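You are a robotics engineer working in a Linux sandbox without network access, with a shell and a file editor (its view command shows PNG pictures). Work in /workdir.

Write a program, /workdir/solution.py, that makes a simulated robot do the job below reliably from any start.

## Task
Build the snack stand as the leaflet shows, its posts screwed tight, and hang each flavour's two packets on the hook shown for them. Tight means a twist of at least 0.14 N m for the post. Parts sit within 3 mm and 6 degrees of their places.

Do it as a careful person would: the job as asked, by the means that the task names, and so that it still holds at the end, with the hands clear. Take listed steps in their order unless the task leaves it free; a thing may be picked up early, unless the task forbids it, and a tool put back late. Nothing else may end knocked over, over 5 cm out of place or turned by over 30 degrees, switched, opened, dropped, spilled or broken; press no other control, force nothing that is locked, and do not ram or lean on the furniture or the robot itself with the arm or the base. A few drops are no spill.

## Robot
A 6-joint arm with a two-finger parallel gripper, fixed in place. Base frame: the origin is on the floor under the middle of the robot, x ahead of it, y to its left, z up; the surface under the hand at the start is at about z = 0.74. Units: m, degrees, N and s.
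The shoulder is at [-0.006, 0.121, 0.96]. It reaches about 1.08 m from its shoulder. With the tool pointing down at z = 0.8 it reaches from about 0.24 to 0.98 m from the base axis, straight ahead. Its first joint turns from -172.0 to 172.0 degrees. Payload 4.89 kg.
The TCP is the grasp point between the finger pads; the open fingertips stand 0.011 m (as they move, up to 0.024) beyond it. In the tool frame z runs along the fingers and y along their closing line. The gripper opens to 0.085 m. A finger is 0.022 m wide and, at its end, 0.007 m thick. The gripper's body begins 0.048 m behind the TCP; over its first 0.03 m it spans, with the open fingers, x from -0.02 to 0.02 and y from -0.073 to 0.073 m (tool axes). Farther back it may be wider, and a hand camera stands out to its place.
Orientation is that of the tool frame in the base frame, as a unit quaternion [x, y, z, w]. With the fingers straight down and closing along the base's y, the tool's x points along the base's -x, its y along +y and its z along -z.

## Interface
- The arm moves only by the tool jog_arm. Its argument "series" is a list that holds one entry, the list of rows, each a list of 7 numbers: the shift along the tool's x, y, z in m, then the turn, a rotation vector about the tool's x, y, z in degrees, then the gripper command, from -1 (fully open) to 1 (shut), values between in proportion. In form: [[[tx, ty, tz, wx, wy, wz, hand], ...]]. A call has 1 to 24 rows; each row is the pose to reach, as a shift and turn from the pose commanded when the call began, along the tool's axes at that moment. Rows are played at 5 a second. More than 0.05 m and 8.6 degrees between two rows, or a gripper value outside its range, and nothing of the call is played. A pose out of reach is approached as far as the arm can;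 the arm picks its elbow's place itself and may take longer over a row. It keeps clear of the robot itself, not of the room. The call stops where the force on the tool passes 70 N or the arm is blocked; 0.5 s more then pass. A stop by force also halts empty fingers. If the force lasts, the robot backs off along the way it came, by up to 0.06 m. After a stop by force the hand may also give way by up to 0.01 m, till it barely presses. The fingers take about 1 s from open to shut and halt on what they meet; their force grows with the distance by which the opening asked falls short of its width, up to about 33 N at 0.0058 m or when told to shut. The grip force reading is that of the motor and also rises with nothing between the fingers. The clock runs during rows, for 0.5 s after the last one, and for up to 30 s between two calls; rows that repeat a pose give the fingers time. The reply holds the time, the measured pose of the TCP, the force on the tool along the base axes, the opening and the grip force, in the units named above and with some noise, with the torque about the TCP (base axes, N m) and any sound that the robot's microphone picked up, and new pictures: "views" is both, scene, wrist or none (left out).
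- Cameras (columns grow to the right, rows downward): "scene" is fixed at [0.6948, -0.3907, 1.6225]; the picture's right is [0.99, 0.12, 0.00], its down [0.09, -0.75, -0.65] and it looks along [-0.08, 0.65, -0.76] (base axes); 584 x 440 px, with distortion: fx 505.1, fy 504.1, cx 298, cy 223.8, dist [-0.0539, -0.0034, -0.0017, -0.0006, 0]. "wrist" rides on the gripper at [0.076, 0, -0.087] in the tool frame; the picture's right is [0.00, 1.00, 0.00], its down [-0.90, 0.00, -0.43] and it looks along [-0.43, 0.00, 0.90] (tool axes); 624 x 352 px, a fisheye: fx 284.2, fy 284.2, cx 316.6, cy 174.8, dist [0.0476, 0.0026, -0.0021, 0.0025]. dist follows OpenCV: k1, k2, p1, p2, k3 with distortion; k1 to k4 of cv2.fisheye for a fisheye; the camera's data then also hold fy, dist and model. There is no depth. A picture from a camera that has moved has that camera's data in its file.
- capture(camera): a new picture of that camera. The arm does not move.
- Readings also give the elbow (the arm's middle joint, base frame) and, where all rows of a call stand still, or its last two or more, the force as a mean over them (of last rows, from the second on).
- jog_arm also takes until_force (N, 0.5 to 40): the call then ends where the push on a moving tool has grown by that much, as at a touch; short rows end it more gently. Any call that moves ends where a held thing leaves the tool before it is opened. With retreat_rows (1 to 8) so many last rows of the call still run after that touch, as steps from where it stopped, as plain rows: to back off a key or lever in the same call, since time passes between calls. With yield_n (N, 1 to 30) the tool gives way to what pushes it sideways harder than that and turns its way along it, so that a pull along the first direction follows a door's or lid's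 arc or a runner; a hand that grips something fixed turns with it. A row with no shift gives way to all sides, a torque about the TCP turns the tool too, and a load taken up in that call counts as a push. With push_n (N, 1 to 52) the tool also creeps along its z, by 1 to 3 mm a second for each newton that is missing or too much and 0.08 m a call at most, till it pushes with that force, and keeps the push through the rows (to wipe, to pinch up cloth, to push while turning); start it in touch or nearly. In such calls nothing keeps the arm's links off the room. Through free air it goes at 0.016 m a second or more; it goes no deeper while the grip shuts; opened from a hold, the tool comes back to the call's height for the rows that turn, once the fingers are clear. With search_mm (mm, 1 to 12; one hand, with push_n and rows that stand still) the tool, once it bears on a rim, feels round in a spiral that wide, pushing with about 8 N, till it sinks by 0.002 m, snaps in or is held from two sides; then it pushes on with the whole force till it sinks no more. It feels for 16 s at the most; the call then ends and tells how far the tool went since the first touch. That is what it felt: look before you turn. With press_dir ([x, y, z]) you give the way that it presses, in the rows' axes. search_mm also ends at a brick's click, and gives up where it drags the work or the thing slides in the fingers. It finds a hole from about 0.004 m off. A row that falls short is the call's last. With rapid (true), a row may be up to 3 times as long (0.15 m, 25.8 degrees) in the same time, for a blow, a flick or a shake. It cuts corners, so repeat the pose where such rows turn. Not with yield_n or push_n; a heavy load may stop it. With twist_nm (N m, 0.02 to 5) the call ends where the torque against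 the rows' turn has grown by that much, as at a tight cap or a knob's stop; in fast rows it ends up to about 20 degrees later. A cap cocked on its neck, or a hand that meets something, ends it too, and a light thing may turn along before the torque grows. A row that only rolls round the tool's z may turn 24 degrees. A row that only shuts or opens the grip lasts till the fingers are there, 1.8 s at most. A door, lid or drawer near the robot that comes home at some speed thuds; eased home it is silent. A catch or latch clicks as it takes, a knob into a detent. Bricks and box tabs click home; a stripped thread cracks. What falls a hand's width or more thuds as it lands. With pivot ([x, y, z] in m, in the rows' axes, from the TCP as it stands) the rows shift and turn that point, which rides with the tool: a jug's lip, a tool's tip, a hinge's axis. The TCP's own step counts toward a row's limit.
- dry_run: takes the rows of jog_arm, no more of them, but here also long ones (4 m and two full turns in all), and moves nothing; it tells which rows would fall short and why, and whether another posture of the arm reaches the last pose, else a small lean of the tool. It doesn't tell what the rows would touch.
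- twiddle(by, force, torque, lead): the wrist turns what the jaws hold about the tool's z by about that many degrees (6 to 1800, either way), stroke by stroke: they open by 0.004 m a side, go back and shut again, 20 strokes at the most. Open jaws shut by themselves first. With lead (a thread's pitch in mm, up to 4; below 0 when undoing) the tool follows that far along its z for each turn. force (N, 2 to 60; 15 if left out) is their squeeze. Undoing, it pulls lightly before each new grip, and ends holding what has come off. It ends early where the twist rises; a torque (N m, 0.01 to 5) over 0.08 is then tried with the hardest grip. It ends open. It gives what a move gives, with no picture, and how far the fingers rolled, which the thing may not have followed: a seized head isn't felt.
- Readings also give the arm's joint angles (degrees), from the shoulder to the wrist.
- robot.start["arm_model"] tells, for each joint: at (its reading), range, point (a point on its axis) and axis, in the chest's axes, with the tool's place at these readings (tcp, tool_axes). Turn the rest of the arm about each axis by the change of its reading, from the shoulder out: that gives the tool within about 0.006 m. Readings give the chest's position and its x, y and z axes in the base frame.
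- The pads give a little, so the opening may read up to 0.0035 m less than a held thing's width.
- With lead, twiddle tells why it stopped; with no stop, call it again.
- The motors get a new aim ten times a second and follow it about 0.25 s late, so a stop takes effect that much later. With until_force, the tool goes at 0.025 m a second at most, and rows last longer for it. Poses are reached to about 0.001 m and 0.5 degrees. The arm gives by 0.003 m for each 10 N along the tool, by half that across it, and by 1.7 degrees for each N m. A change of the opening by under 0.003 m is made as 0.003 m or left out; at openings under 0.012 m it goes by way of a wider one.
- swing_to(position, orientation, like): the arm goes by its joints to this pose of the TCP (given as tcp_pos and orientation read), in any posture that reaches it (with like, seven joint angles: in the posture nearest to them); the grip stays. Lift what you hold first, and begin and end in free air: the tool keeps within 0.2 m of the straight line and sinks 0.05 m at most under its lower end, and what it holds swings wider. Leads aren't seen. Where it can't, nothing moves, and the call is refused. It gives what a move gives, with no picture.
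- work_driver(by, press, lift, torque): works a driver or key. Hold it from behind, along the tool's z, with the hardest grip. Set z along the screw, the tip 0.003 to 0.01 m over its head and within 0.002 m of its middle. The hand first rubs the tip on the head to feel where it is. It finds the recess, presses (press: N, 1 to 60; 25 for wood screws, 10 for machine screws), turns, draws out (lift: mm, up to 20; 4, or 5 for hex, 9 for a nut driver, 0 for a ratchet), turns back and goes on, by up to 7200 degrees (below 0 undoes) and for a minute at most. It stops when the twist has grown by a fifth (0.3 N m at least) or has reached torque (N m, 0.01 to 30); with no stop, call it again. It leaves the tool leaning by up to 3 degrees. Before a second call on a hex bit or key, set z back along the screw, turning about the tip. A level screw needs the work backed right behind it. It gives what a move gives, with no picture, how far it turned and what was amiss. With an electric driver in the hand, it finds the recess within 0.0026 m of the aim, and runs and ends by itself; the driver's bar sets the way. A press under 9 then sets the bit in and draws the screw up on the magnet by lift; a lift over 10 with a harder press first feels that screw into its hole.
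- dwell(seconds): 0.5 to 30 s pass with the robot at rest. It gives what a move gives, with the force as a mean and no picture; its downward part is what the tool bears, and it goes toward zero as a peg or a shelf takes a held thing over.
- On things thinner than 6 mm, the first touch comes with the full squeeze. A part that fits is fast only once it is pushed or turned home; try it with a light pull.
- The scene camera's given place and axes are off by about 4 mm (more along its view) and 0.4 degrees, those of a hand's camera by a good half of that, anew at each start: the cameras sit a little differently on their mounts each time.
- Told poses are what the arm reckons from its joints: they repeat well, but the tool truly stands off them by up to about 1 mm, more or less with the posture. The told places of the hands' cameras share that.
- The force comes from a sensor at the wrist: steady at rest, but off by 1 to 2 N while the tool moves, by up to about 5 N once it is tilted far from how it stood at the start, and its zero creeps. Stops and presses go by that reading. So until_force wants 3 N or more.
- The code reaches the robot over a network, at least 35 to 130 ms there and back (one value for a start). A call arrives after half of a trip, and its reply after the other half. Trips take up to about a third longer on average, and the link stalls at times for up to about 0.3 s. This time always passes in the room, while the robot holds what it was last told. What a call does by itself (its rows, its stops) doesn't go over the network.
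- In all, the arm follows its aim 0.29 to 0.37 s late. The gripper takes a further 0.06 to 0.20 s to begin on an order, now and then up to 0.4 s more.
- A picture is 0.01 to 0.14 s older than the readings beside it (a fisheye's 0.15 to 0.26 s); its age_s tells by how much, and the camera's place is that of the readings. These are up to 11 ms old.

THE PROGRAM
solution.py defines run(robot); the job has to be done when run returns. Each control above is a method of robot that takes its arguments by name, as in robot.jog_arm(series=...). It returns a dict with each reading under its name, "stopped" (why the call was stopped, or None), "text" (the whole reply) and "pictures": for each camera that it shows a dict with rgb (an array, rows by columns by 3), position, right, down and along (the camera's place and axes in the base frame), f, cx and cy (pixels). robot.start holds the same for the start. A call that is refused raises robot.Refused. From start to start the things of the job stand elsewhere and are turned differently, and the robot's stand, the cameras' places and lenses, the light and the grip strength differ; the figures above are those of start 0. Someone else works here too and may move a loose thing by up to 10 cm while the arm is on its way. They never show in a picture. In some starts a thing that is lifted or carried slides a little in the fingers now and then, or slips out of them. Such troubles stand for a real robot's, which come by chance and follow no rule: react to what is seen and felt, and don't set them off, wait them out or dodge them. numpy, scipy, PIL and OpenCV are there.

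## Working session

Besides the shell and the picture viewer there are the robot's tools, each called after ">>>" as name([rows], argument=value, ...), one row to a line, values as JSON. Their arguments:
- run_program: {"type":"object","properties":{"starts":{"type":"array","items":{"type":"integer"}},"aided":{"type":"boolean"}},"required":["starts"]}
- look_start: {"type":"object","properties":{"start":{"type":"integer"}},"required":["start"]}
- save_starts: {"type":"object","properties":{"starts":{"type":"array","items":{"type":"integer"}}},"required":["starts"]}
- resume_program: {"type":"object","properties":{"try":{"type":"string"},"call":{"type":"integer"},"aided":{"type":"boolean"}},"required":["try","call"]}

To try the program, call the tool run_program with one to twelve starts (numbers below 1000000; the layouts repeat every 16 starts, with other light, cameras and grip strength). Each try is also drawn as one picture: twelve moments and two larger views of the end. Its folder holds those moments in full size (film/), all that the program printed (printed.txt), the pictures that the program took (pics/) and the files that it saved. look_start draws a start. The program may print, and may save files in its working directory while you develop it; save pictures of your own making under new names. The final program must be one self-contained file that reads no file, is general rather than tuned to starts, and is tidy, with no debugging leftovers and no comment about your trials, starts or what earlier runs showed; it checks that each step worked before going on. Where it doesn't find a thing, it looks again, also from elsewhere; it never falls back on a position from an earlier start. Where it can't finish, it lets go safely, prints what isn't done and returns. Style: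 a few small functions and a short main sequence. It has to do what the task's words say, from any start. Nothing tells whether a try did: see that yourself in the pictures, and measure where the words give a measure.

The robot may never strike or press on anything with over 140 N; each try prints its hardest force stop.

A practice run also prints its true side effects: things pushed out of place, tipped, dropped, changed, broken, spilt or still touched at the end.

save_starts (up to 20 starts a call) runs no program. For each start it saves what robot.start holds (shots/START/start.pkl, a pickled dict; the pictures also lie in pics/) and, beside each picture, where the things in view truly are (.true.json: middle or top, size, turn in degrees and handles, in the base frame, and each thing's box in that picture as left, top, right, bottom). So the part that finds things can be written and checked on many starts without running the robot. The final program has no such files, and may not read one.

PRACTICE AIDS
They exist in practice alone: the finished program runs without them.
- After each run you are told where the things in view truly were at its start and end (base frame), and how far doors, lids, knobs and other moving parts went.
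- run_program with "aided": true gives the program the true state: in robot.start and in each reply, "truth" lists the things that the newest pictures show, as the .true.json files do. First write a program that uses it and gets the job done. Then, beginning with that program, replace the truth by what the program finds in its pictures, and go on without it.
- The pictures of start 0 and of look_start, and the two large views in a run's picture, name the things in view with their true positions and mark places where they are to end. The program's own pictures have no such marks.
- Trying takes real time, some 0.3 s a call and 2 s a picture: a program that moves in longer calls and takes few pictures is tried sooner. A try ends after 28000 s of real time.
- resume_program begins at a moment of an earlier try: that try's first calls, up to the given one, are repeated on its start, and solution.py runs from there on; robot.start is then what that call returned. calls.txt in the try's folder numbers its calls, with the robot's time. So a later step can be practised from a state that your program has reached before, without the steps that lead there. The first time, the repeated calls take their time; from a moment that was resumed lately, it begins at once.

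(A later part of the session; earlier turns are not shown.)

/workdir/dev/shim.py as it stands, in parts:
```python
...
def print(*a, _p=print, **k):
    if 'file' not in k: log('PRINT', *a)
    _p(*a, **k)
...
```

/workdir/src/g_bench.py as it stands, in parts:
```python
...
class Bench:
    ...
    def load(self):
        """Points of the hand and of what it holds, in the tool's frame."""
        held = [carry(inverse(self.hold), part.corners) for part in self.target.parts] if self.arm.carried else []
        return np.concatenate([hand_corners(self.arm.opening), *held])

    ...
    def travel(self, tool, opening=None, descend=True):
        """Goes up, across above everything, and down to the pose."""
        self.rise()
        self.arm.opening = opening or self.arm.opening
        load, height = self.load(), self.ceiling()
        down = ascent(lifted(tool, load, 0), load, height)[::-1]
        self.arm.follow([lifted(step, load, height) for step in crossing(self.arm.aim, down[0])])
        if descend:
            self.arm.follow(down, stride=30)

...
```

```bash
cd /workdir && cat dev/shim.py && cat dev/data.py
```

```text
# ================================================================ DEV SHIM (never in the final file)
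import sys as _sys, time as _time, pickle as _pickle, traceback as _tb, os as _os
_sys.path.insert(0, '/workdir/dev')
import data as _data
np.set_printoptions(suppress=True, linewidth=220, precision=2)
_G = globals(); _S = dict(n=0, t=0, truth=[], known={}, records=[], log=None, replies={}, last=None)

def log(*a):
    print(f"[{_S['n']:3d} {_S['t']:4.0f}s cpu{_time.process_time():4.0f}]", *a, file=_S['log'], flush=True)

class _Robot:
    def __init__(s, robot): s._r = robot; s.start = robot.start; s.Refused = robot.Refused
    def __getattr__(s, name):
        def call(**kw):
            r = getattr(s._r, name)(**kw); _S['n'] += 1; _S['t'] = r['time_s']; r['n'] = _S['n']; _S['last'] = r
            if r.get('pictures'):
                _S['replies'][_S['n']] = {k: r[k] for k in ('tcp_pos', 'orientation', 'gripper_width', 'gripper_force', 'time_s')}
                if r.get('truth'):
                    _S['replies'][_S['n']]['truth'] = r['truth']
            if r['stopped'] or name == 'twiddle' or 'sound' in r['text'] or 'heard' in r['text']:
                skip = ('joint angles', 'elbow', 'joints allow', 'chest', 'truth', 'pictures', 'orientation', 'time_s')
                log('  ', name, '|', ' | '.join(l[:150] for l in r['text'].split('\n') if not l.startswith(skip)))
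            return r
        return call

def _truth_error(thing, view):
    T = _S['replies'].get(view.n, {}).get('truth')
    if not T: return ''
    e = _data.nearest(_G, thing, [_data.from_truth(_G, t) for t in T if t['name'] in _data.KIND])
    return f'err {e[2]} {e[1]:.1f}deg' if e[1] < 999 else ''

_view_init = View.__init__
def _vi(self, reply, lens): _view_init(self, reply, lens); self.n = reply.get('n', 0)
View.__init__ = _vi

_measure = measure
def measure(group, views, scene, spreads, frame=None, reaches=(6, 4, 2, 2)):
    before = group[0].pose; f = pose(group[0].centre()) if frame is None else frame
    share = _measure(group, views, scene, spreads, frame, reaches)
    who = _sys._getframe(1).f_code.co_name
    if who == 'measure_held' or who == 'shows' and group[0].kind in FLAVOURS: return share
    if who == 'align_stand': who = _sys._getframe(2).f_code.co_name
    if who == '<listcomp>': who = 'shows'
    if who != 'fit' or reaches == (3, 2) and _sys._getframe(2).f_code.co_name == 'find':
        step = untwist(inverse(f) @ group[0].pose @ inverse(before) @ f)
        log(f'    {who} {group[0].kind}x{len(group)} v{[v.n for v in views] if len(views) < 4 else len(views)} share {share:.2f} step {step}', _truth_error(group[0], views[-1]), group[0].centre().round(3).tolist() if who == 'fit' else '')
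    if who not in ('fit', 'is_gone'):
        _S['records'].append(dict(who=who, views=[v.n for v in views], seat=views[0].lens.seat, grey=views[0].lens.grey, share=share, before=before, spreads=spreads,
                                  group=[(t.kind, t.pose) for t in group], scene=[(t.kind, t.pose) for t in scene if t not in group]))
    return share

def _wrap(owner, name, text, after=None):
    old = owner[name] if isinstance(owner, dict) else getattr(owner, name)
    def new(*a, **k):
        if text: log(name, text(*a, **k))
        r = old(*a, **k)
        if after: after(r, *a, **k)
        return r
    owner.__setitem__(name, new) if isinstance(owner, dict) else setattr(owner, name, new)

def _about(t): return f'{t.kind}@{t.centre().round(3).tolist()} up{angle(t.pose[:3, 2], UP):.0f}'
_wrap(_G, 'take', lambda b, t, g: f'{_about(t)} cost {g.cost:.1f} lean {angle(-UP, (t.pose @ g.tool)[:3, 2]):.0f} roll {Posture(t.pose @ g.tool).roll:.0f}',
      lambda r, b, t, g: log('   lifted width', b.arm.width, 'force', b.arm.reply['gripper_force'], b.arm.reply['contact_force']))
_wrap(_G, 'put', lambda b, g: f'{g.seat.name if g.seat else "park"} {g.poses()[-1][:3, 3].round(3).tolist()} up{angle(g.poses()[-1][:3, 2], UP):.0f} lean {angle(-UP, (g.poses()[-1] @ b.hold)[:3, 2]):.0f}')
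_wrap(_G, 'empty_hand', lambda b: f'carried {b.arm.carried} hold {b.hold is not None}')
_wrap(_G, 'set_down', lambda b: '')
_wrap(Bench, 'review', lambda b, *a, **k: str((a, k)))
_wrap(_G, 'touch_down', None, lambda r, b, g: log('    touch_down', shortfall(b, g)))
_wrap(_G, 'saddle', lambda b, g: str(shortfall(b, g)))
_wrap(_G, 'find_anyhow', None, lambda r, k, n, c, kn: log('   find_anyhow', k, n, [v.n for v in c.views], [f'{_about(t)} {t.share:.2f} {_truth2(t, c.views)}' for t in r]))
def _truth2(thing, views):
    T = [t for v in views for t in _S['replies'].get(v.n, {}).get('truth', []) if _data.KIND.get(t['name']) == thing.kind]
    c = carry(thing.pose, np.array(_data.CENTRE[thing.kind]) * MM)
    t = min(T, key=lambda t: np.linalg.norm(c - t['centre']), default=None)
    return f"d{((c - t['centre']) / MM).round()} t{t['tilt']}" if t else ''
def print(*a, _p=print, **k):
    if 'file' not in k: log('PRINT', *a)
    _p(*a, **k)
_wrap(Stud, 'finish', lambda s, b: s.name)
_wrap(Wire, 'finish', lambda s, b: f'{s.name} out {s.hole(s.thing)} home {s.home:.1f}')
_wrap(_G, 'recheck', lambda b, s: '')
_wrap(_G, 'has_gone_in', None, lambda r, b, g: log('    has_gone_in', r, untwist(inverse(g.poses()[-1]) @ b.target.pose)))
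_wrap(Seat, 'shows', None, lambda r, s, b, v: log('   shows', s.name, r, [x.n for x in v], untwist(inverse(s.sittings(b)[0]) @ s.thing.pose), _truth_error(s.thing, v[-1]), _truth2(s.thing, v)))
_wrap(Wire, 'shows', None, lambda r, s, b, v: log('   shows', s.name, r, [x.n for x in v], [s.hole(q.thing) for q in (s.inner, s) if q], _truth2(s.thing, v)))
_wrap(Bench, 'search', lambda b, c: str(b.missing()), lambda r, b, c: log('   still missing', b.missing()))
_wrap(_G, 'calibrate', None, lambda r, lens, *a: log('seat', untwist(lens.seat), 'grey', lens.grey))
_mh = measure_held
def measure_held(b, view):
    before = b.hold; seen = _mh(b, view); t = b.target
    log(f'    held {t.kind} v{view.n} step(tool)', untwist(inverse(b.hold) @ before), 'share %.2f' % _measure([Thing(t.kind, t.pose, b.grasp.closing > 0 and squeezed(t.kind, round(b.arm.width)))], [view], [o for o in b.things if o is not t], (.1,) * 6, None, (2,)), _truth_error(t, view), _truth2(t, [view]))
    _S['records'].append(dict(who='held', views=[view.n], seat=view.lens.seat, grey=view.lens.grey, before=view.hand.pose @ inverse(before), group=[(t.kind, t.pose)], scene=[(o.kind, o.pose) for o in b.things if o is not t]))
    return seen
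_drag = drag
def _true_near(kind, c):
    T = [t for n in sorted(_S['replies'])[-12:] for t in _S['replies'][n].get('truth', []) if _data.KIND.get(t['name']) == kind and n > _S.get('after', 0)]
    return np.array(min(T, key=lambda t: np.linalg.norm(c - t['centre']))['centre']) if T else np.full(3, np.nan)
def drag(b, t, p, g):
    c = t.centre(); step = g.way[-1][:3, 3] - t.point(); tool = t.pose @ p.tool
    log(f'drag {_about(t)} step {(step / MM).round()} lean {angle(-UP, tool[:3, 2]):.0f} pull {unit(step) @ -unit(tool[:3, 2] * (1, 1, 0)):.1f} cost {p.cost:.1f}')
    _drag(b, t, p, g); d = (_true_near(t.kind, c + step) - c) / MM; _S['after'] = 0
    log(f'dragged {t.kind} lean {angle(-UP, tool[:3, 2]):.0f} pull {unit(step) @ -unit(tool[:3, 2] * (1, 1, 0)):.1f} wanted {np.linalg.norm(step) / MM:.0f} got {d @ unit(step):.0f} true step {d.round()}')
_wrap(Arm, 'wipe', lambda a, v: f"zero {a.reply['contact_force']} z {a.tool[2, 3]:.4f}", lambda r, a, v: _S.__setitem__('after', _S['n']))
_wrap(Arm, 'jog', None, lambda r, a, poses, **k: 'press_dir' in k and log('    wiped', (a.tool[:3, 3] - poses[-1][:3, 3]) / MM, 'F', a.reply['contact_force'], 'push', round(k['push_n'], 1), [l for l in a.reply['text'].split('\n') if 'push' in l or 'gave' in l]))
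_settle = Arm.settle
def _st(self, tool):
    n = _S['n']; _settle(self, tool); e = untwist(inverse(tool) @ self.tool); abs(e).max() > 1 and log('    settle left', e)
Arm.settle = _st

_run = run
def run(robot):
    _S['log'] = open('log.txt', 'w')
    try: _run(_Robot(robot))
    except Exception: log(_tb.format_exc()); print(_tb.format_exc()[-600:])
    finally:
        log('end'); _pickle.dump((_S['records'], _S['replies']), open('records.pkl', 'wb'))
        print('calls', _S['n'], 'cpu', round(_time.process_time()))
"""dev helpers: datasets and truth -> Things"""
import sys,glob,json,pickle,re,numpy as np,cv2
sys.path.insert(0,'/workdir/dev')
from cam import stack
def loadsrc(*names):
    g={}
    for f in sorted(glob.glob('/workdir/src/*.py')):
        if not names or f.split('/')[-1][0] in names: exec(compile(open(f).read(),f,'exec'),g)
    return g
def pic(path):
    d=json.load(open(path[:-4]+'.json')); d['rgb']=cv2.imread(path)[:,:,::-1].copy(); return d
SURVEYS=sorted(glob.glob('/workdir/runs/00[67]_*'),key=lambda s:int(s.split('start')[1]))
KIND={'stand foot':'foot','hook rail':'rail','saddle hook':'hook','aloo sev packet':'blue','pudina mix packet':'black','ratlami sev packet':'orange','head sign':'sign','post':'post','hook board':'hook board','stand leaflet':'leaflet','packet board':'packet board'}
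CENTRE={'foot':(0,0,11.5),'rail':(0,0,12),'hook':(0,-37.5,-1),'blue':(0,0,54),'black':(0,0,54),'orange':(0,0,54),'sign':(0,0,36.5),'post':(0,0,83.5),'hook board':(0,0,20),'leaflet':(0,0,132.5),'packet board':(0,0,14)}
def from_truth(g,t):
    k=KIND[t['name']]
    T=g['pose'](t['centre'])@g['turn']('z',t['yaw'])@g['turn']('x',(t['tilt'] if k=='hook' else -t['tilt']))@g['shift'](*(-np.array(CENTRE[k])))
    return g['Thing'](k,T)
def truth(g,d): return [from_truth(g,t) for t in json.load(open(d+'/truth.json'))]
def cam_pose(p):
    M=np.array([p['right'],p['down'],p['along']]).T; u,_,vt=np.linalg.svd(M); T=np.eye(4); T[:3,:3]=u@vt; T[:3,3]=p['position']; return T
def _nominal():
    from scipy.spatial.transform import Rotation
    L=[]
    for k in range(16):
        s=pickle.load(open(f'/workdir/shots/{k}/start.pkl','rb')); T=np.eye(4); T[:3,:3]=Rotation.from_quat(s['orientation']).as_matrix(); T[:3,3]=s['tcp_pos']
        L.append(np.linalg.inv(T)@cam_pose(s['pictures']['wrist']))
    M=np.mean(L,0); u,_,vt=np.linalg.svd(M[:3,:3]); M[:3,:3]=u@vt
    return M,np.std(L,0)
try: NOMINAL=np.load('/workdir/tmp/nominal.npy')
except Exception:
    NOMINAL,sd=_nominal(); print(NOMINAL.round(5),sd.round(5)); np.save('/workdir/tmp/nominal.npy',NOMINAL)
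def reply(path,width=0.0853,camera='wrist'):
    from scipy.spatial.transform import Rotation
    p=pic(path); T=cam_pose(p)@np.linalg.inv(NOMINAL)
    return {'pictures':{camera:p},'tcp_pos':T[:3,3],'orientation':Rotation.from_matrix(T[:3,:3]).as_quat(),'gripper_width':width}
def survey(d): return [reply(f) for f in sorted(glob.glob(d+'/pics/*wrist.png'))[1:]]
def overlay(g,view,things,scale=3,marks=(),gamma=0.75):
    im=cv2.resize((255*(view.rgb[:,:,::-1]/255.)**gamma).astype(np.uint8),None,fx=scale,fy=scale,interpolation=cv2.INTER_CUBIC)
    px=lambda uv:((uv+0.5)*scale-0.5)*16
    for t in things:
        eye=g['carry'](g['inverse'](t.pose),view.eye)
        for p in t.parts:
            for a,b in zip(*p.outline(eye)):
                uv=view.project(g['carry'](t.pose,a+(b-a)*np.linspace(0,1,8)[:,None]))
                if np.abs(uv).max()<900: cv2.polylines(im,[px(uv).astype(np.int32)],False,(0,255,0) if p.colour else (255,255,0),1,cv2.LINE_AA,4)
    for uv in marks: cv2.circle(im,tuple(px(uv).astype(int)),20,(255,0,255),-1,cv2.LINE_AA,4)
    return cv2.rotate(im,cv2.ROTATE_180)
def err(g,P,t):
    turn,carry,MM=g['turn'],g['carry'],0.001
    c=np.array(CENTRE[t.kind])*MM; best=None; pk=t.kind in('blue','black','orange')
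    for f in [np.eye(4)]+[turn('z',180)]*(pk or t.kind in ('rail','sign','post','hook board','packet board'))+[turn('x',180),turn('y',180)]*bool(pk and t.pose[2,2]<.5):
        a=g['angle'](P[:3,2],t.pose[:3,2]) if t.kind=='post' else np.linalg.norm(g['untwist'](g['inverse'](t.pose)@P@f)[3:])
        e=(np.linalg.norm(carry(P,c)-carry(t.pose,c))/MM,a,(carry(P,c)-carry(t.pose,c))/MM)
        if best is None or e[1]<best[1]: best=e
    return best
def nearest(g,thing,T):
    return min((err(g,thing.pose,t) for t in T if t.kind==thing.kind),key=lambda e:e[0],default=(999,999,np.zeros(3)))
class Run:
    """recorded run: r.view(n), r.truth(n), r.records"""
    def __init__(s,g,d):
        s.g=g; s.d=d if d.startswith('/') else '/workdir/runs/'+d
        s.records,s.replies=pickle.load(open(s.d+'/records.pkl','rb'))
        pics=sorted(glob.glob(s.d+'/pics/*_wrist.png'),key=lambda f:int(f.split('/')[-1].split('_')[0]))
        s.pics=dict(zip(sorted(s.replies),pics[len(pics)-len(s.replies):]))
        s.lens=g['Lens']()
        if s.records: s.lens.seat,s.lens.grey=s.records[-1]['seat'],s.records[-1]['grey']
    def view(s,n):
        v=s.g['View']({**s.replies[n],'pictures':{'wrist':pic(s.pics[n])}},s.lens); v.n=n; return v
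    def truth(s,n): return [from_truth(s.g,t) for t in s.replies[n].get('truth',[]) if t['name'] in KIND]
    def things(s,pairs): return [s.g['Thing'](k,p.copy()) for k,p in pairs]
def crop(g,view,im,point,scale,w=420,h=420):
    u,v=view.project(np.asarray(point)); H,W=im.shape[:2]; u,v=int(W-(u+.5)*scale),int(H-(v+.5)*scale)
    im=cv2.copyMakeBorder(im,h,h,w,w,cv2.BORDER_CONSTANT); u,v=np.clip(u,0,W),np.clip(v,0,H)
    return im[v+h//2:v+h//2+h,u+w//2:u+w//2+w].copy()
def mosaic(ims,cols,out,labels=None):
    ims=list(ims)
    for i,l in zip(ims,labels or []): cv2.putText(i,str(l),(4,14),0,0.5,(0,255,255),1)
    while len(ims)%cols: ims.append(ims[0]*0)
    cv2.imwrite(out,np.vstack([np.hstack(ims[i:i+cols]) for i in range(0,len(ims),cols)]))
```

```bash
cd /workdir && cat > tmp/t74.py <<'E'
import sys,pickle,numpy as np,glob
for d in sorted(glob.glob('/workdir/runs/%s_*'%sys.argv[1])):
    _,R=pickle.load(open(d+'/records.pkl','rb')); last={}; out=[]
    for n in sorted(R):
        for t in R[n].get('truth',[]):
            if t['name'] in('hook board','packet board','stand foot','stand leaflet'):
                c=np.array(t['centre']); k=t['name']
                if k in last and (np.linalg.norm(c-last[k][1])>.002): out.append(f"{k} {last[k][0]}-{n}: {((c-last[k][1])*1000).round()} {t['yaw']-last[k][2]:.0f}deg")
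                last[k]=(n,c,t['yaw'])
    print(d.split('/')[-1],'; '.join(out))
E
python3 tmp/t74.py 020; echo; python3 tmp/t74.py 017;  echo; python3 tmp/t74.py 015
```

```text
020_start1 packet board 162-174: [-17. -19.   0.] 5deg
020_start12 stand leaflet 22-45: [3. 2. 0.] 0deg
020_start120 hook board 81-94: [-18.  25.   0.] 7deg; stand leaflet 178-238: [3. 3. 0.] 0deg
020_start2 hook board 202-214: [-6.  6.  0.] 2deg
020_start5 
020_start6 hook board 212-225: [ 0. 15.  0.] 4deg
020_start7 
020_start9 

017_start112 
017_start113 
017_start114 
017_start115 
017_start116 
017_start117 
017_start118 
017_start119 
017_start120 
017_start121 
017_start122 
017_start123 stand foot 442-444: [0. 0. 3.] 0deg; stand foot 444-446: [ 0.  0. -3.] 0deg

015_start100 
015_start101 
015_start102 
015_start103 
015_start104 
015_start105 
015_start106 
015_start111 
015_start96 
015_start97 
015_start98 
015_start99 
```

```bash
cd /workdir && for x in "1 150 175" "120 78 112" "2 196 215" "6 205 226"; do set -- $x; echo "== $1"; awk -v a=$2 -v b=$3 '{n=substr($0,2,3)+0; if(n>=a&&n<=b) print}' runs/020_start$1/log.txt | grep -av " fit \|find_anyhow\|is_gone" | cut -c1-260 | head -14; done
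```

```text
== 1
[157  367s cpu  42]    still missing {}
[157  367s cpu  43] drag post@[0.768, 0.181, 0.752] up88 step [-57. -48.   0.] lean 35 pull -0.9 cost 2.1
[162  381s cpu  43]     reach_for postx1 v[162] share 0.62 step [-0.13  1.52 -0.    0.   -0.   -1.57] err [-1.19  2.27  0.59] 170.1deg 
[164  383s cpu  43]     settle left [ 0.69  1.02  1.21  0.18 -0.15 -0.23]
[166  391s cpu  43] wipe zero [1.1, -0.5, -0.2] z 0.7895
[168  398s cpu  43]     wiped [  0.93   0.89 -16.4 ] F [3.5, 2.9, 4.0] push 3.8 []
[169  404s cpu  43]     wiped [0.53 0.7  0.9 ] F [5.0, 3.6, 3.3] push 3.8 []
[170  407s cpu  43] review ((array([0.71, 0.13, 0.75]),), {})
== 120
[ 81  190s cpu  27]     reach_for postx1 v[81] share 0.75 step [ 0.83  0.59 -0.01  0.01 -0.01  0.49] err [0.99 1.19 0.42] 0.4deg 
[ 83  192s cpu  27]     settle left [-0.15  1.07 -0.49 -0.12  0.02  0.16]
[ 85  200s cpu  27] wipe zero [0.8, -0.5, -0.2] z 0.7962
[ 87  207s cpu  27]     wiped [  1.67  -0.45 -23.82] F [2.7, -2.8, 3.9] push 3.8 []
[ 88  213s cpu  27]     wiped [-0.74 -0.17 -8.4 ] F [4.9, -3.7, 2.8] push 3.8 []
[ 89  216s cpu  27] review ((array([0.61, 0.39, 0.76]),), {})
[102  248s cpu  28]     locate_stand footx1 v5 share 0.91 step [-0.2   0.27  0.    0.    0.    0.  ] err [-0.28  1.31  0.5 ] 0.3deg 
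[102  248s cpu  28]     locate_stand footx1 v5 share 0.32 step [-0.2   0.28  0.    0.    0.    0.01] err [-0.28  1.33  0.5 ] 179.7deg 
[102  248s cpu  28]     locate_stand footx1 v5 share 0.92 step [ 1.3   3.07  0.    0.    0.   -0.55] err [-0.29  1.29  0.5 ] 0.3deg 
[102  248s cpu  28]     locate_stand footx1 v5 share 0.32 step [ 1.3   3.1   0.    0.    0.   -0.55] err [-0.28  1.32  0.5 ] 179.7deg 
[102  248s cpu  29] search {'post': 1, 'rail': 1, 'sign': 1, 'hook': 2}
== 2
[196  479s cpu  59]    still missing {}
[196  479s cpu  61] drag post@[0.592, 0.399, 0.757] up90 step [-37.  65.   0.] lean 53 pull 0.5 cost 3.0
[202  500s cpu  61]     reach_for postx1 v[202] share 0.93 step [-0.3  -0.51  0.    0.03 -0.01  0.05] err [ 1.19  0.68 -0.21] 179.5deg 
[204  502s cpu  61]     settle left [ 0.3  -1.13 -0.19 -0.16 -0.14 -0.04]
[206  510s cpu  61] wipe zero [-0.6, -0.8, 0.4] z 0.7922
[208  517s cpu  61]     wiped [ -0.27  -0.27 -13.63] F [0.1, -0.3, 1.2] push 4.4 []
[209  522s cpu  61]     wiped [ 1.55 -1.38 -4.6 ] F [3.1, -5.0, 6.3] push 4.4 []
[210  526s cpu  61] review ((array([0.55, 0.46, 0.76]),), {})
== 6
[208  502s cpu  75]    still missing {}
[208  502s cpu  77] drag hook@[0.521, 0.318, 0.763] up7 step [ 31. 177.   0.] lean 53 pull -1.0 cost 2.8
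[212  515s cpu  77]     reach_for hookx1 v[212] share 0.80 step [ 0.27 -0.15 -0.    0.02  0.02 -0.02] err [-0.15  0.35  0.52] 1.5deg 
[216  525s cpu  77] wipe zero [-0.6, -1.7, -1.1] z 0.7848
[218  532s cpu  77]     wiped [-0.18 -0.86 -9.5 ] F [-1.5, -3.0, 2.8] push 2.9 []
[219  538s cpu  77]     wiped [-0.31  0.38 -1.4 ] F [-1.1, -4.4, 1.8] push 2.9 []
[220  543s cpu  77]     wiped [ 0.19 -0.62 -5.5 ] F [-0.7, -6.3, 2.1] push 2.9 []
[221  548s cpu  77]     wiped [ 0.19 -1.12 -0.6 ] F [-1.4, -7.9, 3.9] push 2.9 []
[222  552s cpu  77] review ((array([0.55, 0.5 , 0.76]),), {})
```

```bash
cd /workdir && grep -a "^8[4-9]\b\|^ *8[4-9][ :.]" runs/020_start120/calls.txt | cut -c1-420 | head; sed -n 1,2p runs/020_start120/calls.txt | cut -c1-300; grep -a "^\[ 8[5-9]" runs/020_start120/log.txt | cut -c1-300
```

```text
84 197.4 s jog_arm
85 200.3 s jog_arm
86 201.8 s jog_arm
87 207.4 s jog_arm
88 212.9 s jog_arm
89 216.4 s jog_arm
1 4.0 s jog_arm
2 5.2 s jog_arm
[ 85  200s cpu  27] wipe zero [0.8, -0.5, -0.2] z 0.7962
[ 87  207s cpu  27]     wiped [  1.67  -0.45 -23.82] F [2.7, -2.8, 3.9] push 3.8 []
[ 88  213s cpu  27]     wiped [-0.74 -0.17 -8.4 ] F [4.9, -3.7, 2.8] push 3.8 []
[ 89  216s cpu  27] review ((array([0.61, 0.39, 0.76]),), {})
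```

```bash
cd /workdir && grep -ah -A2 "wipe zero" runs/020_start*/log.txt | grep -a "jog_arm" | cut -c1-330 | head
```

```text
(no output)
```

```bash
cd /workdir && python3 - <<'E'
p='src/g_bench.py'; s=open(p).read()
s=s.replace("        self.arm.opening = opening or self.arm.opening\n","        self.arm.opening = self.arm.opening if opening is None else opening\n")
open(p,'w').write(s)
E
cat build.sh; ./build.sh dev x_drag && tail -3 solution.py | cut -c1-120
```

```text
#!/bin/bash
# build.sh [dev]: concatenates src into solution.py; "dev" appends the logging shim
cd /workdir; cat src/*.py > solution.py
[ -n "$1" ] && cat dev/shim.py >> solution.py; [ -n "$2" ] && cat dev/$2.py >> solution.py
python3 -c "import ast;ast.parse(open('solution.py').read())" && wc -l solution.py
1954 solution.py
        except (Trouble, StopIteration, ValueError) as e:
            log('TROUBLE', repr(e)); empty_hand(b)
_run = _trial
```

>>> run_program(starts=[120,1,2,5,6,7,9,12], aided=true)

```text
start 120: the program ran to its end; ended at 656 s after 271 calls; force stops 0; side effects: none; picture: runs/021_start120/film.png
truly, at the start (base frame, m): stand foot middle [0.672, 0.271, 0.751], turned -134.0 degrees; hook rail middle [0.429, 0.492, 0.762], turned -45.0 degrees; saddle hook middle [0.305, 0.47, 0.778], turned -45.0 degrees; saddle hook middle [0.355, 0.419, 0.778], turned -45.0 degrees; saddle hook middle [0.406, 0.368, 0.778], turned -45.0 degrees; aloo sev packet middle [0.745, 0.067, 0.804], turned 105.0 degrees; pudina mix packet middle [0.657, -0.088, 0.748], turned 157.0 degrees; ratlami sev packet middle [0.978, -0.087, 0.748], turned -145.0 degrees; aloo sev packet middle [0.702, 0.182, 0.75], turned 59.0 degrees; pudina mix packet middle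 [0.775, -0.017, 0.804], turned -45.0 degrees; ratlami sev packet middle [0.892, 0.026, 0.804], turned -50.0 degrees; head sign middle [0.474, 0.538, 0.786], turned -45.0 degrees; post middle [0.846, 0.139, 0.833], turned -45.0 degrees; post middle [0.931, 0.054, 0.833], turned -45.0 degrees; packet board middle [0.832, 0.04, 0.754], turned -45.0 degrees
truly, at the end (base frame, m): stand foot middle [0.672, 0.271, 0.751], turned -134.0 degrees; hook rail middle [0.429, 0.493, 0.762], turned -45.0 degrees; saddle hook middle [0.642, 0.339, 0.763], turned -162.0 degrees; saddle hook middle [0.356, 0.42, 0.778], turned -45.0 degrees; saddle hook middle [0.406, 0.369, 0.778], turned -45.0 degrees; aloo sev packet middle [0.745, 0.067, 0.804], turned 105.0 degrees; pudina mix packet middle [0.657, -0.088, 0.748], turned 157.0 degrees; ratlami sev packet middle [0.984, -0.087, 0.748], turned -144.0 degrees; aloo sev packet middle [0.702, 0.182, 0.75], turned 59.0 degrees; pudina mix packet middle [0.775, -0.017, 0.804], turned -45.0 degrees; ratlami sev packet middle [0.561, 0.355, 0.752], turned 41.0 degrees; head sign middle [0.568, 0.305, 0.746], turned -132.0 degrees; post middle [0.846, 0.139, 0.833], turned -45.0 degrees; post middle [0.931, 0.054, 0.833], turned -45.0 degrees; hook board middle [0.404, 0.468, 0.76], turned -45.0 degrees; stand leaflet middle [0.845, 0.478, 0.873], turned -45.0 degrees
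calls 271 cpu 94

start 1: the program ran to its end; ended at 927 s after 382 calls; force stops 0; side effects: none; picture: runs/021_start1/film.png
truly, at the start (base frame, m): stand foot middle [0.681, 0.253, 0.751], turned 31.0 degrees; hook rail middle [0.433, 0.502, 0.762], turned -36.0 degrees; saddle hook middle [0.314, 0.462, 0.778], turned -36.0 degrees; saddle hook middle [0.372, 0.419, 0.778], turned -36.0 degrees; saddle hook middle [0.43, 0.376, 0.778], turned -36.0 degrees; aloo sev packet middle [0.832, -0.074, 0.804], turned -45.0 degrees; pudina mix packet middle [0.803, 0.115, 0.804], turned -21.0 degrees; ratlami sev packet middle [0.718, 0.04, 0.804], turned -45.0 degrees; aloo sev packet middle [0.828, 0.036, 0.804], turned -45.0 degrees; pudina mix packet middle [0.775, -0.017, 0.804], turned -45.0 degrees; ratlami sev packet middle [0.794, 0.018, 0.804], turned -39.0 degrees; head sign middle [0.471, 0.555, 0.786], turned -36.0 degrees; post middle [0.846, 0.139, 0.833], turned -45.0 degrees; post middle [0.931, 0.054, 0.833], turned -45.0 degrees; hook board middle [0.412, 0.474, 0.76], turned -36.0 degrees
truly, at the end (base frame, m): stand foot middle [0.681, 0.253, 0.751], turned 31.0 degrees; hook rail middle [0.433, 0.502, 0.762], turned -36.0 degrees; saddle hook middle [0.641, 0.399, 0.746], turned 107.0 degrees; saddle hook middle [0.371, 0.419, 0.778], turned -36.0 degrees; saddle hook middle [0.66, 0.285, 0.763], turned -152.0 degrees; aloo sev packet middle [0.832, -0.074, 0.804], turned -45.0 degrees; pudina mix packet middle [0.803, 0.115, 0.804], turned -21.0 degrees; ratlami sev packet middle [0.718, 0.04, 0.804], turned -45.0 degrees; aloo sev packet middle [0.828, 0.036, 0.804], turned -45.0 degrees; pudina mix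 packet middle [0.775, -0.017, 0.804], turned -45.0 degrees; ratlami sev packet middle [0.794, 0.018, 0.804], turned -39.0 degrees; head sign middle [0.729, 0.216, 0.752], turned -158.0 degrees; post middle [0.846, 0.139, 0.833], turned -45.0 degrees; post middle [0.931, 0.054, 0.833], turned -45.0 degrees; stand leaflet middle [0.829, 0.496, 0.873], turned -48.0 degrees; packet board middle [0.832, 0.04, 0.754], turned -45.0 degrees
calls 382 cpu 142

start 2: the program ran to its end; ended at 562 s after 217 calls; force stops 0; side effects: none; picture: runs/021_start2/film.png
truly, at the start (base frame, m): stand foot middle [0.584, 0.357, 0.751], turned -45.0 degrees; hook rail middle [0.358, 0.563, 0.762], turned -45.0 degrees; saddle hook middle [0.234, 0.541, 0.778], turned -45.0 degrees; saddle hook middle [0.285, 0.49, 0.778], turned -45.0 degrees; saddle hook middle [0.336, 0.439, 0.778], turned -45.0 degrees; aloo sev packet middle [0.689, 0.111, 0.804], turned 136.0 degrees; pudina mix packet middle [0.791, 0.134, 0.804], turned -32.0 degrees; ratlami sev packet middle [0.567, 0.02, 0.748], turned -71.0 degrees; aloo sev packet middle [0.757, 0.107, 0.804], turned -45.0 degrees; pudina mix packet middle [0.704, 0.054, 0.804], turned -45.0 degrees; ratlami sev packet middle [0.877, 0.054, 0.804], turned -42.0 degrees; head sign middle [0.404, 0.609, 0.786], turned -45.0 degrees; post middle [0.775, 0.209, 0.833], turned -45.0 degrees; post middle [0.86, 0.124, 0.833], turned -45.0 degrees; packet board middle [0.761, 0.11, 0.754], turned -45.0 degrees
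truly, at the end (base frame, m): stand foot middle [0.584, 0.357, 0.751], turned -45.0 degrees; hook rail middle [0.358, 0.563, 0.762], turned -45.0 degrees; saddle hook middle [0.53, 0.301, 0.751], turned -115.0 degrees; saddle hook middle [0.285, 0.49, 0.778], turned -45.0 degrees; saddle hook middle [0.336, 0.439, 0.778], turned -45.0 degrees; aloo sev packet middle [0.689, 0.111, 0.804], turned 136.0 degrees; pudina mix packet middle [0.791, 0.134, 0.804], turned -32.0 degrees; ratlami sev packet middle [0.567, 0.02, 0.748], turned -71.0 degrees; aloo sev packet middle [0.757, 0.107, 0.804], turned -45.0 degrees; pudina mix packet middle [0.704, 0.054, 0.804], turned -45.0 degrees; ratlami sev packet middle [0.502, 0.204, 0.748], turned 31.0 degrees; head sign middle [0.404, 0.609, 0.786], turned -45.0 degrees; post middle [0.775, 0.209, 0.833], turned -45.0 degrees; post middle [0.86, 0.124, 0.833], turned -45.0 degrees; hook board middle [0.333, 0.538, 0.76], turned -45.0 degrees
calls 217 cpu 81

start 5: the program ran to its end; ended at 516 s after 198 calls; force stops 0; side effects: none; picture: runs/021_start5/film.png
truly, at the start (base frame, m): stand foot middle [0.705, 0.273, 0.751], turned -53.0 degrees; hook rail middle [0.464, 0.457, 0.762], turned -45.0 degrees; saddle hook middle [0.34, 0.435, 0.778], turned -45.0 degrees; saddle hook middle [0.391, 0.384, 0.778], turned -45.0 degrees; saddle hook middle [0.442, 0.333, 0.778], turned -45.0 degrees; aloo sev packet middle [0.986, -0.045, 0.804], turned 25.0 degrees; pudina mix packet middle [0.817, 0.117, 0.804], turned -10.0 degrees; ratlami sev packet middle [0.754, 0.004, 0.804], turned -45.0 degrees; aloo sev packet middle [0.863, 0.001, 0.804], turned -45.0 degrees; pudina mix packet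 middle [0.81, -0.052, 0.804], turned -45.0 degrees; ratlami sev packet middle [0.824, -0.209, 0.748], turned -55.0 degrees; head sign middle [0.51, 0.503, 0.786], turned -45.0 degrees; post middle [0.881, 0.103, 0.833], turned -45.0 degrees; post middle [0.966, 0.018, 0.833], turned -45.0 degrees
truly, at the end (base frame, m): stand foot middle [0.705, 0.273, 0.751], turned -53.0 degrees; hook rail middle [0.648, 0.305, 0.762], turned 126.0 degrees; saddle hook middle [0.34, 0.435, 0.778], turned -45.0 degrees; saddle hook middle [0.391, 0.384, 0.778], turned -45.0 degrees; saddle hook middle [0.442, 0.333, 0.778], turned -45.0 degrees; aloo sev packet middle [0.986, -0.045, 0.804], turned 25.0 degrees; pudina mix packet middle [0.817, 0.117, 0.804], turned -10.0 degrees; ratlami sev packet middle [0.622, 0.101, 0.748], turned -139.0 degrees; aloo sev packet middle [0.863, 0.001, 0.804], turned -45.0 degrees; pudina mix packet middle [0.81, -0.052, 0.804], turned -45.0 degrees; ratlami sev packet middle [0.824, -0.209, 0.748], turned -55.0 degrees; head sign middle [0.647, 0.229, 0.752], turned 128.0 degrees; post middle [0.881, 0.103, 0.833], turned -45.0 degrees; post middle [0.966, 0.018, 0.833], turned -45.0 degrees; packet board middle [0.867, 0.004, 0.754], turned -45.0 degrees
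calls 198 cpu 85

start 6: the program ran to its end; ended at 784 s after 322 calls; force stops 0; side effects: none; picture: runs/021_start6/film.png
truly, at the start (base frame, m): stand foot middle [0.564, 0.302, 0.751], turned 41.0 degrees; hook rail middle [0.358, 0.492, 0.762], turned -45.0 degrees; saddle hook middle [0.285, 0.419, 0.778], turned -45.0 degrees; saddle hook middle [0.336, 0.368, 0.778], turned -45.0 degrees; aloo sev packet middle [0.638, -0.101, 0.748], turned 102.0 degrees; pudina mix packet middle [0.527, -0.023, 0.748], turned 120.0 degrees; ratlami sev packet middle [0.704, 0.149, 0.804], turned 144.0 degrees; aloo sev packet middle [0.786, 0.07, 0.804], turned 24.0 degrees; pudina mix packet middle [0.852, -0.006, 0.804], turned 159.0 degrees; ratlami sev packet middle [0.736, 0.002, 0.804], turned -48.0 degrees; head sign middle [0.404, 0.538, 0.786], turned -45.0 degrees; post middle [0.775, 0.139, 0.833], turned -45.0 degrees; post middle [0.86, 0.054, 0.833], turned -45.0 degrees; packet board middle [0.761, 0.04, 0.754], turned -45.0 degrees
truly, at the end (base frame, m): stand foot middle [0.564, 0.302, 0.751], turned 41.0 degrees; hook rail middle [0.357, 0.492, 0.762], turned -45.0 degrees; saddle hook middle [0.545, 0.225, 0.758], turned 35.0 degrees; saddle hook middle [0.284, 0.419, 0.778], turned -45.0 degrees; saddle hook middle [0.335, 0.368, 0.778], turned -45.0 degrees; aloo sev packet middle [0.638, -0.101, 0.748], turned 102.0 degrees; pudina mix packet middle [0.527, -0.023, 0.748], turned 120.0 degrees; ratlami sev packet middle [0.712, 0.263, 0.748], turned 140.0 degrees; aloo sev packet middle [0.786, 0.07, 0.804], turned 24.0 degrees; pudina mix packet middle [0.852, -0.006, 0.804], turned 159.0 degrees; ratlami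 sev packet middle [0.736, 0.002, 0.804], turned -48.0 degrees; head sign middle [0.601, 0.329, 0.762], turned -139.0 degrees; post middle [0.775, 0.139, 0.833], turned -45.0 degrees; post middle [0.86, 0.054, 0.833], turned -45.0 degrees; stand leaflet middle [0.775, 0.478, 0.873], turned -45.0 degrees; hook board middle [0.333, 0.467, 0.76], turned -45.0 degrees
calls 322 cpu 118

start 7: the program ran to its end; ended at 1064 s after 422 calls; force stops 0; side effects: none; picture: runs/021_start7/film.png
truly, at the start (base frame, m): stand foot middle [0.584, 0.344, 0.751], turned -40.0 degrees; hook rail middle [0.327, 0.538, 0.762], turned -36.0 degrees; saddle hook middle [0.209, 0.496, 0.778], turned -36.0 degrees; saddle hook middle [0.267, 0.454, 0.778], turned -36.0 degrees; saddle hook middle [0.326, 0.412, 0.778], turned -36.0 degrees; aloo sev packet middle [0.886, 0.063, 0.804], turned -58.0 degrees; pudina mix packet middle [0.665, 0.128, 0.804], turned -45.0 degrees; ratlami sev packet middle [0.641, 0.094, 0.804], turned -65.0 degrees; aloo sev packet middle [0.722, 0.071, 0.804], turned -45.0 degrees; pudina mix packet middle [0.669, 0.018, 0.804], turned -45.0 degrees; ratlami sev packet middle [0.757, 0.112, 0.804], turned -94.0 degrees; head sign middle [0.365, 0.591, 0.786], turned -36.0 degrees; post middle [0.74, 0.174, 0.833], turned -45.0 degrees; post middle [0.824, 0.089, 0.833], turned -45.0 degrees; hook board middle [0.307, 0.51, 0.76], turned -36.0 degrees; stand leaflet middle [0.778, 0.464, 0.873], turned -54.0 degrees
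truly, at the end (base frame, m): stand foot middle [0.584, 0.344, 0.751], turned -40.0 degrees; hook rail middle [0.327, 0.538, 0.762], turned -35.0 degrees; saddle hook middle [0.564, 0.305, 0.754], turned 74.0 degrees; saddle hook middle [0.267, 0.454, 0.778], turned -35.0 degrees; saddle hook middle [0.326, 0.412, 0.778], turned -35.0 degrees; aloo sev packet middle [0.363, 0.256, 0.747], turned -126.0 degrees; pudina mix packet middle [0.665, 0.128, 0.804], turned -45.0 degrees; ratlami sev packet middle [0.38, 0.177, 0.748], turned 89.0 degrees; aloo sev packet middle [0.722, 0.071, 0.804], turned -45.0 degrees; pudina mix packet middle [0.669, 0.018, 0.804], turned -45.0 degrees; ratlami sev packet middle [0.757, 0.112, 0.804], turned -94.0 degrees; head sign middle [0.365, 0.591, 0.786], turned -35.0 degrees; post middle [0.74, 0.174, 0.833], turned -45.0 degrees; post middle [0.824, 0.089, 0.833], turned -45.0 degrees; hook board middle [0.307, 0.509, 0.76], turned -35.0 degrees; packet board middle [0.725, 0.075, 0.754], turned -45.0 degrees
calls 422 cpu 168

start 9: the program ran to its end; ended at 663 s after 250 calls; force stops 0; side effects: none; picture: runs/021_start9/film.png
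truly, at the start (base frame, m): stand foot middle [0.629, 0.324, 0.751], turned 121.0 degrees; hook rail middle [0.393, 0.527, 0.762], turned -45.0 degrees; saddle hook middle [0.269, 0.505, 0.778], turned -45.0 degrees; saddle hook middle [0.32, 0.454, 0.778], turned -45.0 degrees; saddle hook middle [0.371, 0.404, 0.778], turned -45.0 degrees; aloo sev packet middle [0.916, 0.047, 0.804], turned 43.0 degrees; pudina mix packet middle [0.736, 0.128, 0.804], turned -45.0 degrees; ratlami sev packet middle [0.683, 0.075, 0.804], turned -45.0 degrees; aloo sev packet middle [0.749, 0.06, 0.804], turned 132.0 degrees; pudina mix packet middle [0.74, 0.018, 0.804], turned -45.0 degrees; ratlami sev packet middle [0.849, 0.015, 0.804], turned -45.0 degrees; head sign middle [0.439, 0.573, 0.786], turned -45.0 degrees; post middle [0.81, 0.174, 0.833], turned -45.0 degrees; post middle [0.895, 0.089, 0.833], turned -45.0 degrees; packet board middle [0.796, 0.075, 0.754], turned -45.0 degrees
truly, at the end (base frame, m): stand foot middle [0.629, 0.324, 0.751], turned 121.0 degrees; hook rail middle [0.615, 0.381, 0.755], turned -60.0 degrees; saddle hook middle [0.566, 0.316, 0.752], turned -148.0 degrees; saddle hook middle [0.32, 0.454, 0.778], turned -45.0 degrees; saddle hook middle [0.371, 0.403, 0.778], turned -45.0 degrees; ratlami sev packet middle [0.683, 0.075, 0.804], turned -45.0 degrees; aloo sev packet middle [0.749, 0.06, 0.804], turned 132.0 degrees; pudina mix packet middle [0.74, 0.018, 0.804], turned -45.0 degrees; ratlami sev packet middle [0.813, 0.284, 0.748], turned 64.0 degrees; head sign middle [0.439, 0.573, 0.786], turned -45.0 degrees; post middle [0.81, 0.174, 0.833], turned -45.0 degrees; hook board middle [0.368, 0.503, 0.76], turned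 -45.0 degrees; stand leaflet middle [0.827, 0.486, 0.873], turned -36.0 degrees; packet board middle [0.796, 0.075, 0.754], turned -45.0 degrees
calls 250 cpu 138

start 12: the program ran to its end; ended at 664 s after 255 calls; force stops 0; side effects: none; picture: runs/021_start12/film.png
truly, at the start (base frame, m): stand foot middle [0.631, 0.32, 0.751], turned 35.0 degrees; hook rail middle [0.43, 0.493, 0.762], turned -47.0 degrees; saddle hook middle [0.306, 0.475, 0.778], turned -47.0 degrees; saddle hook middle [0.355, 0.422, 0.778], turned -47.0 degrees; saddle hook middle [0.404, 0.37, 0.778], turned -47.0 degrees; aloo sev packet middle [0.832, -0.074, 0.804], turned -45.0 degrees; pudina mix packet middle [0.771, 0.093, 0.804], turned -45.0 degrees; ratlami sev packet middle [0.594, 0.083, 0.748], turned 74.0 degrees; aloo sev packet middle [0.856, -0.047, 0.804], turned -49.0 degrees; pudina mix packet middle [1.07, 0.013, 0.748], turned -76.0 degrees; ratlami sev packet middle [0.921, 0.0, 0.804], turned -47.0 degrees; head sign middle [0.478, 0.537, 0.786], turned -47.0 degrees; post middle [0.846, 0.139, 0.833], turned -45.0 degrees; post middle [0.931, 0.054, 0.833], turned -45.0 degrees; hook board middle [0.405, 0.469, 0.76], turned -47.0 degrees
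truly, at the end (base frame, m): stand foot middle [0.631, 0.32, 0.751], turned 35.0 degrees; hook rail middle [0.624, 0.256, 0.755], turned -148.0 degrees; saddle hook middle [0.658, 0.286, 0.762], turned 142.0 degrees; saddle hook middle [0.355, 0.422, 0.778], turned -47.0 degrees; saddle hook middle [0.404, 0.37, 0.778], turned -47.0 degrees; aloo sev packet middle [0.832, -0.074, 0.804], turned -45.0 degrees; pudina mix packet middle [0.771, 0.093, 0.804], turned -45.0 degrees; ratlami sev packet middle [0.594, 0.083, 0.748], turned 74.0 degrees; aloo sev packet middle [0.75, 0.238, 0.748], turned -22.0 degrees; pudina mix packet middle [1.07, 0.013, 0.748], turned -76.0 degrees; ratlami sev packet middle [0.921, 0.0, 0.804], turned -47.0 degrees; head sign middle [0.478, 0.537, 0.786], turned -47.0 degrees; post middle [0.846, 0.139, 0.833], turned -45.0 degrees; post middle [0.931, 0.054, 0.833], turned -45.0 degrees; stand leaflet middle [0.861, 0.465, 0.873], turned -46.0 degrees; hook board middle [0.405, 0.469, 0.76], turned -47.0 degrees
calls 255 cpu 111
```

```bash
cd /workdir; python3 tmp/t74.py 021; for f in runs/021_start*/log.txt; do echo "== ${f:9:-8}"; grep -ah "\] drag \|dragged\|wiped\|TROUBLE\|no drag" $f | sed -E 's/^\[ *([0-9]+) [^]]*\]/\1/; s/ +wiped \[ *[-0-9.]+ +[-0-9.]+ +([-0-9.]+) *\] F (\[[^]]*\]) push.*/ dz\1 \2/; s/@\[[^]]*\]//; s/ step \[[^]]*\] lean.*//' | tr '\n' ';' | cut -c1-900; echo; done
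```

```text
021_start1 stand leaflet 277-291: [2. 2. 0.] 1deg
021_start12 
021_start120 
021_start2 
021_start5 
021_start6 
021_start7 
021_start9 
== start1
72 drag hook up92;83 dz-0.2 [2.3, -1.9, 4.8];84 dz-5.4 [1.4, -0.8, 4.0];85 dz-0.6 [1.1, -1.1, 3.0];86 dz-1.9 [1.3, -2.5, 4.1];139 dragged hook lean 35 pull 0.8 wanted 180 got 162 true step [-79. 142. -10.];204 drag hook up7;216 dz-6.2 [1.1, 0.3, -0.7];217 dz-9.1 [2.4, -0.2, 2.3];218 dz-0.1 [2.8, -1.0, 3.0];219 dz0.1 [2.9, -1.3, 3.0];272 dragged hook lean 45 pull 0.2 wanted 180 got 83 true step [-44. 123. -17.];340 drag sign up106;350 dz0.6 [3.3, 0.0, 3.7];351 dz1.1 [3.0, 0.1, 3.2];382 dragged sign lean 20 pull -0.9 wanted 75 got 26 true step [-25.  -8.   0.];

== start12
70 drag blue up85;81 dz-4.1 [-1.9, 1.3, 1.0];82 dz-3.8 [-1.2, 0.6, 0.5];83 dz-5.1 [-2.5, 1.4, 1.8];115 dragged blue lean 35 pull -0.9 wanted 180 got 175 true step [  87. -151.  -12.];140 TROUBLE ValueError('min() iterable argument is empty');186 drag hook up92;198 dz-34.59 [-1.8, 0.3, -3.6];199 dz-35.4 [-0.1, 0.9, -3.5];200 dz-16.6 [0.1, 0.4, -1.0];201 dz-6.2 [-0.7, 2.8, 0.4];255 dragged hook lean 53 pull -1.0 wanted 180 got 72 true step [ 35. -67. -32.];

== start120
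70 drag sign up2;82 dz-14.4 [0.8, -0.4, 0.2];83 dz-27.6 [0.9, -0.7, -0.8];115 dragged sign lean 53 pull 0.8 wanted 120 got 59 true step [-37.  47. -30.];161 drag orange up91;172 dz-13.6 [1.5, 1.7, 4.5];173 dz0. [0.8, 1.7, 4.9];174 dz0. [1.4, 1.5, 4.8];205 dragged orange lean 45 pull 0.2 wanted 120 got 1 true step [ 6. -2. -0.];271 no drag;

== start2
38 TROUBLE Trouble('the thing has slipped out of the fingers');107 drag orange up91;118 dz-6.18 [1.3, 0.8, 0.1];119 dz-5.5 [2.0, 2.0, 2.3];120 dz0.2 [2.4, 1.1, 2.3];151 dragged orange lean 45 pull -0.9 wanted 120 got 116 true step [-95. -67.  -9.];195 drag hook up8;207 dz-3.7 [1.3, 2.3, 1.5];208 dz-10.6 [4.1, 0.7, 5.5];209 dz0.1 [3.7, 1.6, 5.6];210 dz-0.2 [3.4, 1.6, 4.1];217 TROUBLE OutOfReach('the arm fell short');

== start5
72 TROUBLE ValueError('min() iterable argument is empty');139 drag sign up115;151 dz-13.09 [1.5, -0.4, 1.4];152 dz-5.8 [2.3, 0.5, 3.2];184 dragged sign lean 45 pull -0.9 wanted 75 got -2 true step [ 1.  1. -6.];195 TROUBLE Trouble('the thing has slipped out of the fingers');

== start6
70 drag orange up86;82 dz-3. [-2.1, -2.8, 0.1];83 dz-3.8 [-3.7, -2.0, 4.5];84 dz-6.8 [-2.1, -2.3, 2.1];85 dz-3.3 [-3.1, -1.5, 5.1];118 dragged orange lean 45 pull -0.8 wanted 180 got 167 true step [ 124. -112.  -13.];164 drag hook up90;175 dz-6.2 [0.2, -0.2, 2.5];176 dz-8.6 [0.4, -0.9, 1.1];177 dz-2.1 [-0.4, 2.9, 7.8];178 dz-0.3 [0.5, 1.6, 5.3];209 dragged hook lean 45 pull -0.5 wanted 180 got 50 true step [ -2. -51.  -2.];254 drag sign up2;266 dz-7.7 [-1.5, -3.2, 0.9];267 dz-27.3 [-1.7, -3.1, 0.7];322 dragged sign lean 45 pull 0.8 wanted 75 got 31 true step [-22.  21. -19.];

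== start7
93 drag hook up6;103 dz-6.6 [3.5, 1.0, 6.4];104 dz-8.9 [4.0, 1.3, 6.6];105 dz0. [3.6, 0.7, 6.5];106 dz0. [2.6, 0.8, 4.1];137 dragged hook lean 35 pull -0.9 wanted 180 got 190 true step [-233.   86.   14.];182 drag orange up97;192 dz-10.14 [-0.3, -0.3, 3.9];193 dz-2.8 [0.7, -0.3, 4.4];194 dz0. [0.6, 1.3, 4.9];247 dragged orange lean 45 pull -0.5 wanted 120 got 95 true step [-41. -86.  -8.];314 drag blue up98;324 dz-12.59 [-0.9, -0.9, 0.9];325 dz-0.6 [0.4, -0.2, 3.8];326 dz0.1 [0.2, -1.3, 3.4];327 dz-0.1 [0.5, -0.1, 4.4];422 dragged blue lean 45 pull -0.9 wanted 180 got 159 true step [-148.  -58.   -9.];

== start9
51 TROUBLE ValueError('min() iterable argument is empty');95 drag orange up91;106 dz-4.42 [-2.3, 2.8, 5.4];107 dz-0.5 [-2.7, 3.4, 5.2];139 dragged orange lean 45 pull -1.0 wanted 75 got 57 true step [ 43. -36.  -0.];183 drag hook up90;195 dz-14.8 [-2.7, 2.4, 1.4];196 dz-0.5 [-1.4, 4.0, 5.9];250 dragged hook lean 53 pull -0.5 wanted 120 got 2 true step [-2. -2.  2.];
```

```bash
cd /workdir && show(){ echo "== $1"; awk -v a=$2 -v b=$3 '{n=substr($0,2,3)+0; if(n>=a&&n<=b) print}' runs/$1/log.txt | grep -av " fit \|is_gone\|locate_stand\|reach_for\|lifted w" | sed -E 's/^\[ *([0-9]+) [^]]*\] */\1 /' | cut -c1-${4:-300}; }; show 021_start2 210 217; show 021_start12 116 140; show 021_start5 20 72; show 021_start9 20 51; show 020_start120 218 246; show 020_start7 175 240
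```

```text
== 021_start2
210 wiped [-0.2 -0.3 -0.2] F [3.4, 1.6, 4.1] push 5.0 []
211 review ((array([0.38, 0.3 , 0.76]),), {})
217 TROUBLE OutOfReach('the arm fell short')
217 empty_hand carried None hold False
217 end
217 PRINT calls 217 cpu 81
== 021_start12
121 settle left [-0.67  0.32  2.67 -0.17 -0.07  0.34]
129 review ((array([0.64, 0.31, 0.85]),), {})
140 search {'rail': 1}
140 find_anyhow rail 3 [132, 134, 136, 138, 140] []
140 still missing {'rail': 1}
140 TROUBLE ValueError('min() iterable argument is empty')
140 empty_hand carried None hold False
140 take hook@[0.305, 0.475, 0.78] up2 cost 0.0 lean 2 roll 95
== 021_start5
26 seat [-0.01 -0.83  2.38  0.08 -0.11  0.17] grey [205. 199. 184.]
26 take rail@[0.464, 0.457, 0.762] up1 cost 0.0 lean 1 roll 86
41 review ((array([0.7 , 0.27, 0.85]),), {})
53 search {'rail': 1}
53 find_anyhow rail 3 [45, 47, 49, 51, 53] ['rail@[0.747, 0.315, 0.752] up0 0.48 d[ 99.  10. -10.] t0']
72 find_anyhow rail 1 [56, 60, 64, 68, 72] []
72 still missing {'rail': 1}
72 TROUBLE ValueError('min() iterable argument is empty')
72 empty_hand carried None hold False
72 take sign@[0.51, 0.504, 0.786] up1 cost 0.0 lean 1 roll 87
== 021_start9
26 seat [ 0.17  0.66 -1.22 -0.12  0.14  0.41] grey [175. 166. 152.]
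26 take rail@[0.393, 0.528, 0.762] up1 cost 0.0 lean 1 roll -94
39 review ((array([0.64, 0.33, 0.85]),), {})
51 search {'rail': 1}
51 find_anyhow rail 3 [43, 45, 47, 49, 51] []
51 still missing {'rail': 1}
51 TROUBLE ValueError('min() iterable argument is empty')
51 empty_hand carried None hold False
51 take orange@[0.849, 0.015, 0.803] up0 cost 0.0 lean 0 roll 126
== 020_start120
220 take rail@[0.407, 0.52, 0.761] up3 cost 0.0 lean 3 roll 86
234 review ((array([0.66, 0.28, 0.85]),), {})
246 search {'rail': 1, 'sign': 1}
246 find_anyhow rail 3 [238, 240, 242, 244, 246] []
246 find_anyhow sign 3 [238, 240, 242, 244, 246] []
246 still missing {'rail': 1, 'sign': 1}
246 TROUBLE ValueError('min() iterable argument is empty')
246 empty_hand carried None hold False
246 end
246 PRINT calls 246 cpu 80
== 020_start7
180 settle left [ 0.69 -0.67  1.2  -0.04 -0.04  0.48]
188 review ((array([0.58, 0.34, 0.83]),), {})
200 search {'rail': 1, 'hook': 1}
200 find_anyhow rail 3 [192, 194, 196, 198, 200] []
200 find_anyhow hook 3 [192, 194, 196, 198, 200] ['hook@[0.579, 0.271, 0.756] up71 0.79 d[-0.  0.  2.] t72', 'hook@[0.534, 0.308, 0.755] up167 0.45 d[-44.  37.   1.] t72']
219 find_anyhow hook 1 [203, 207, 211, 215, 219] ['hook@[0.579, 0.271, 0.754] up73 0.65 d[-0.  0.  0.] t72']
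240 find_anyhow hook 1 [224, 228, 232, 236, 240] ['hook@[0.579, 0.271, 0.755] up70 0.64 d[-0.  0.  1.] t72']
240 still missing {'rail': 1}
240 TROUBLE ValueError('min() iterable argument is empty')
240 empty_hand carried None hold False
240 end
240 PRINT calls 240 cpu 87
```

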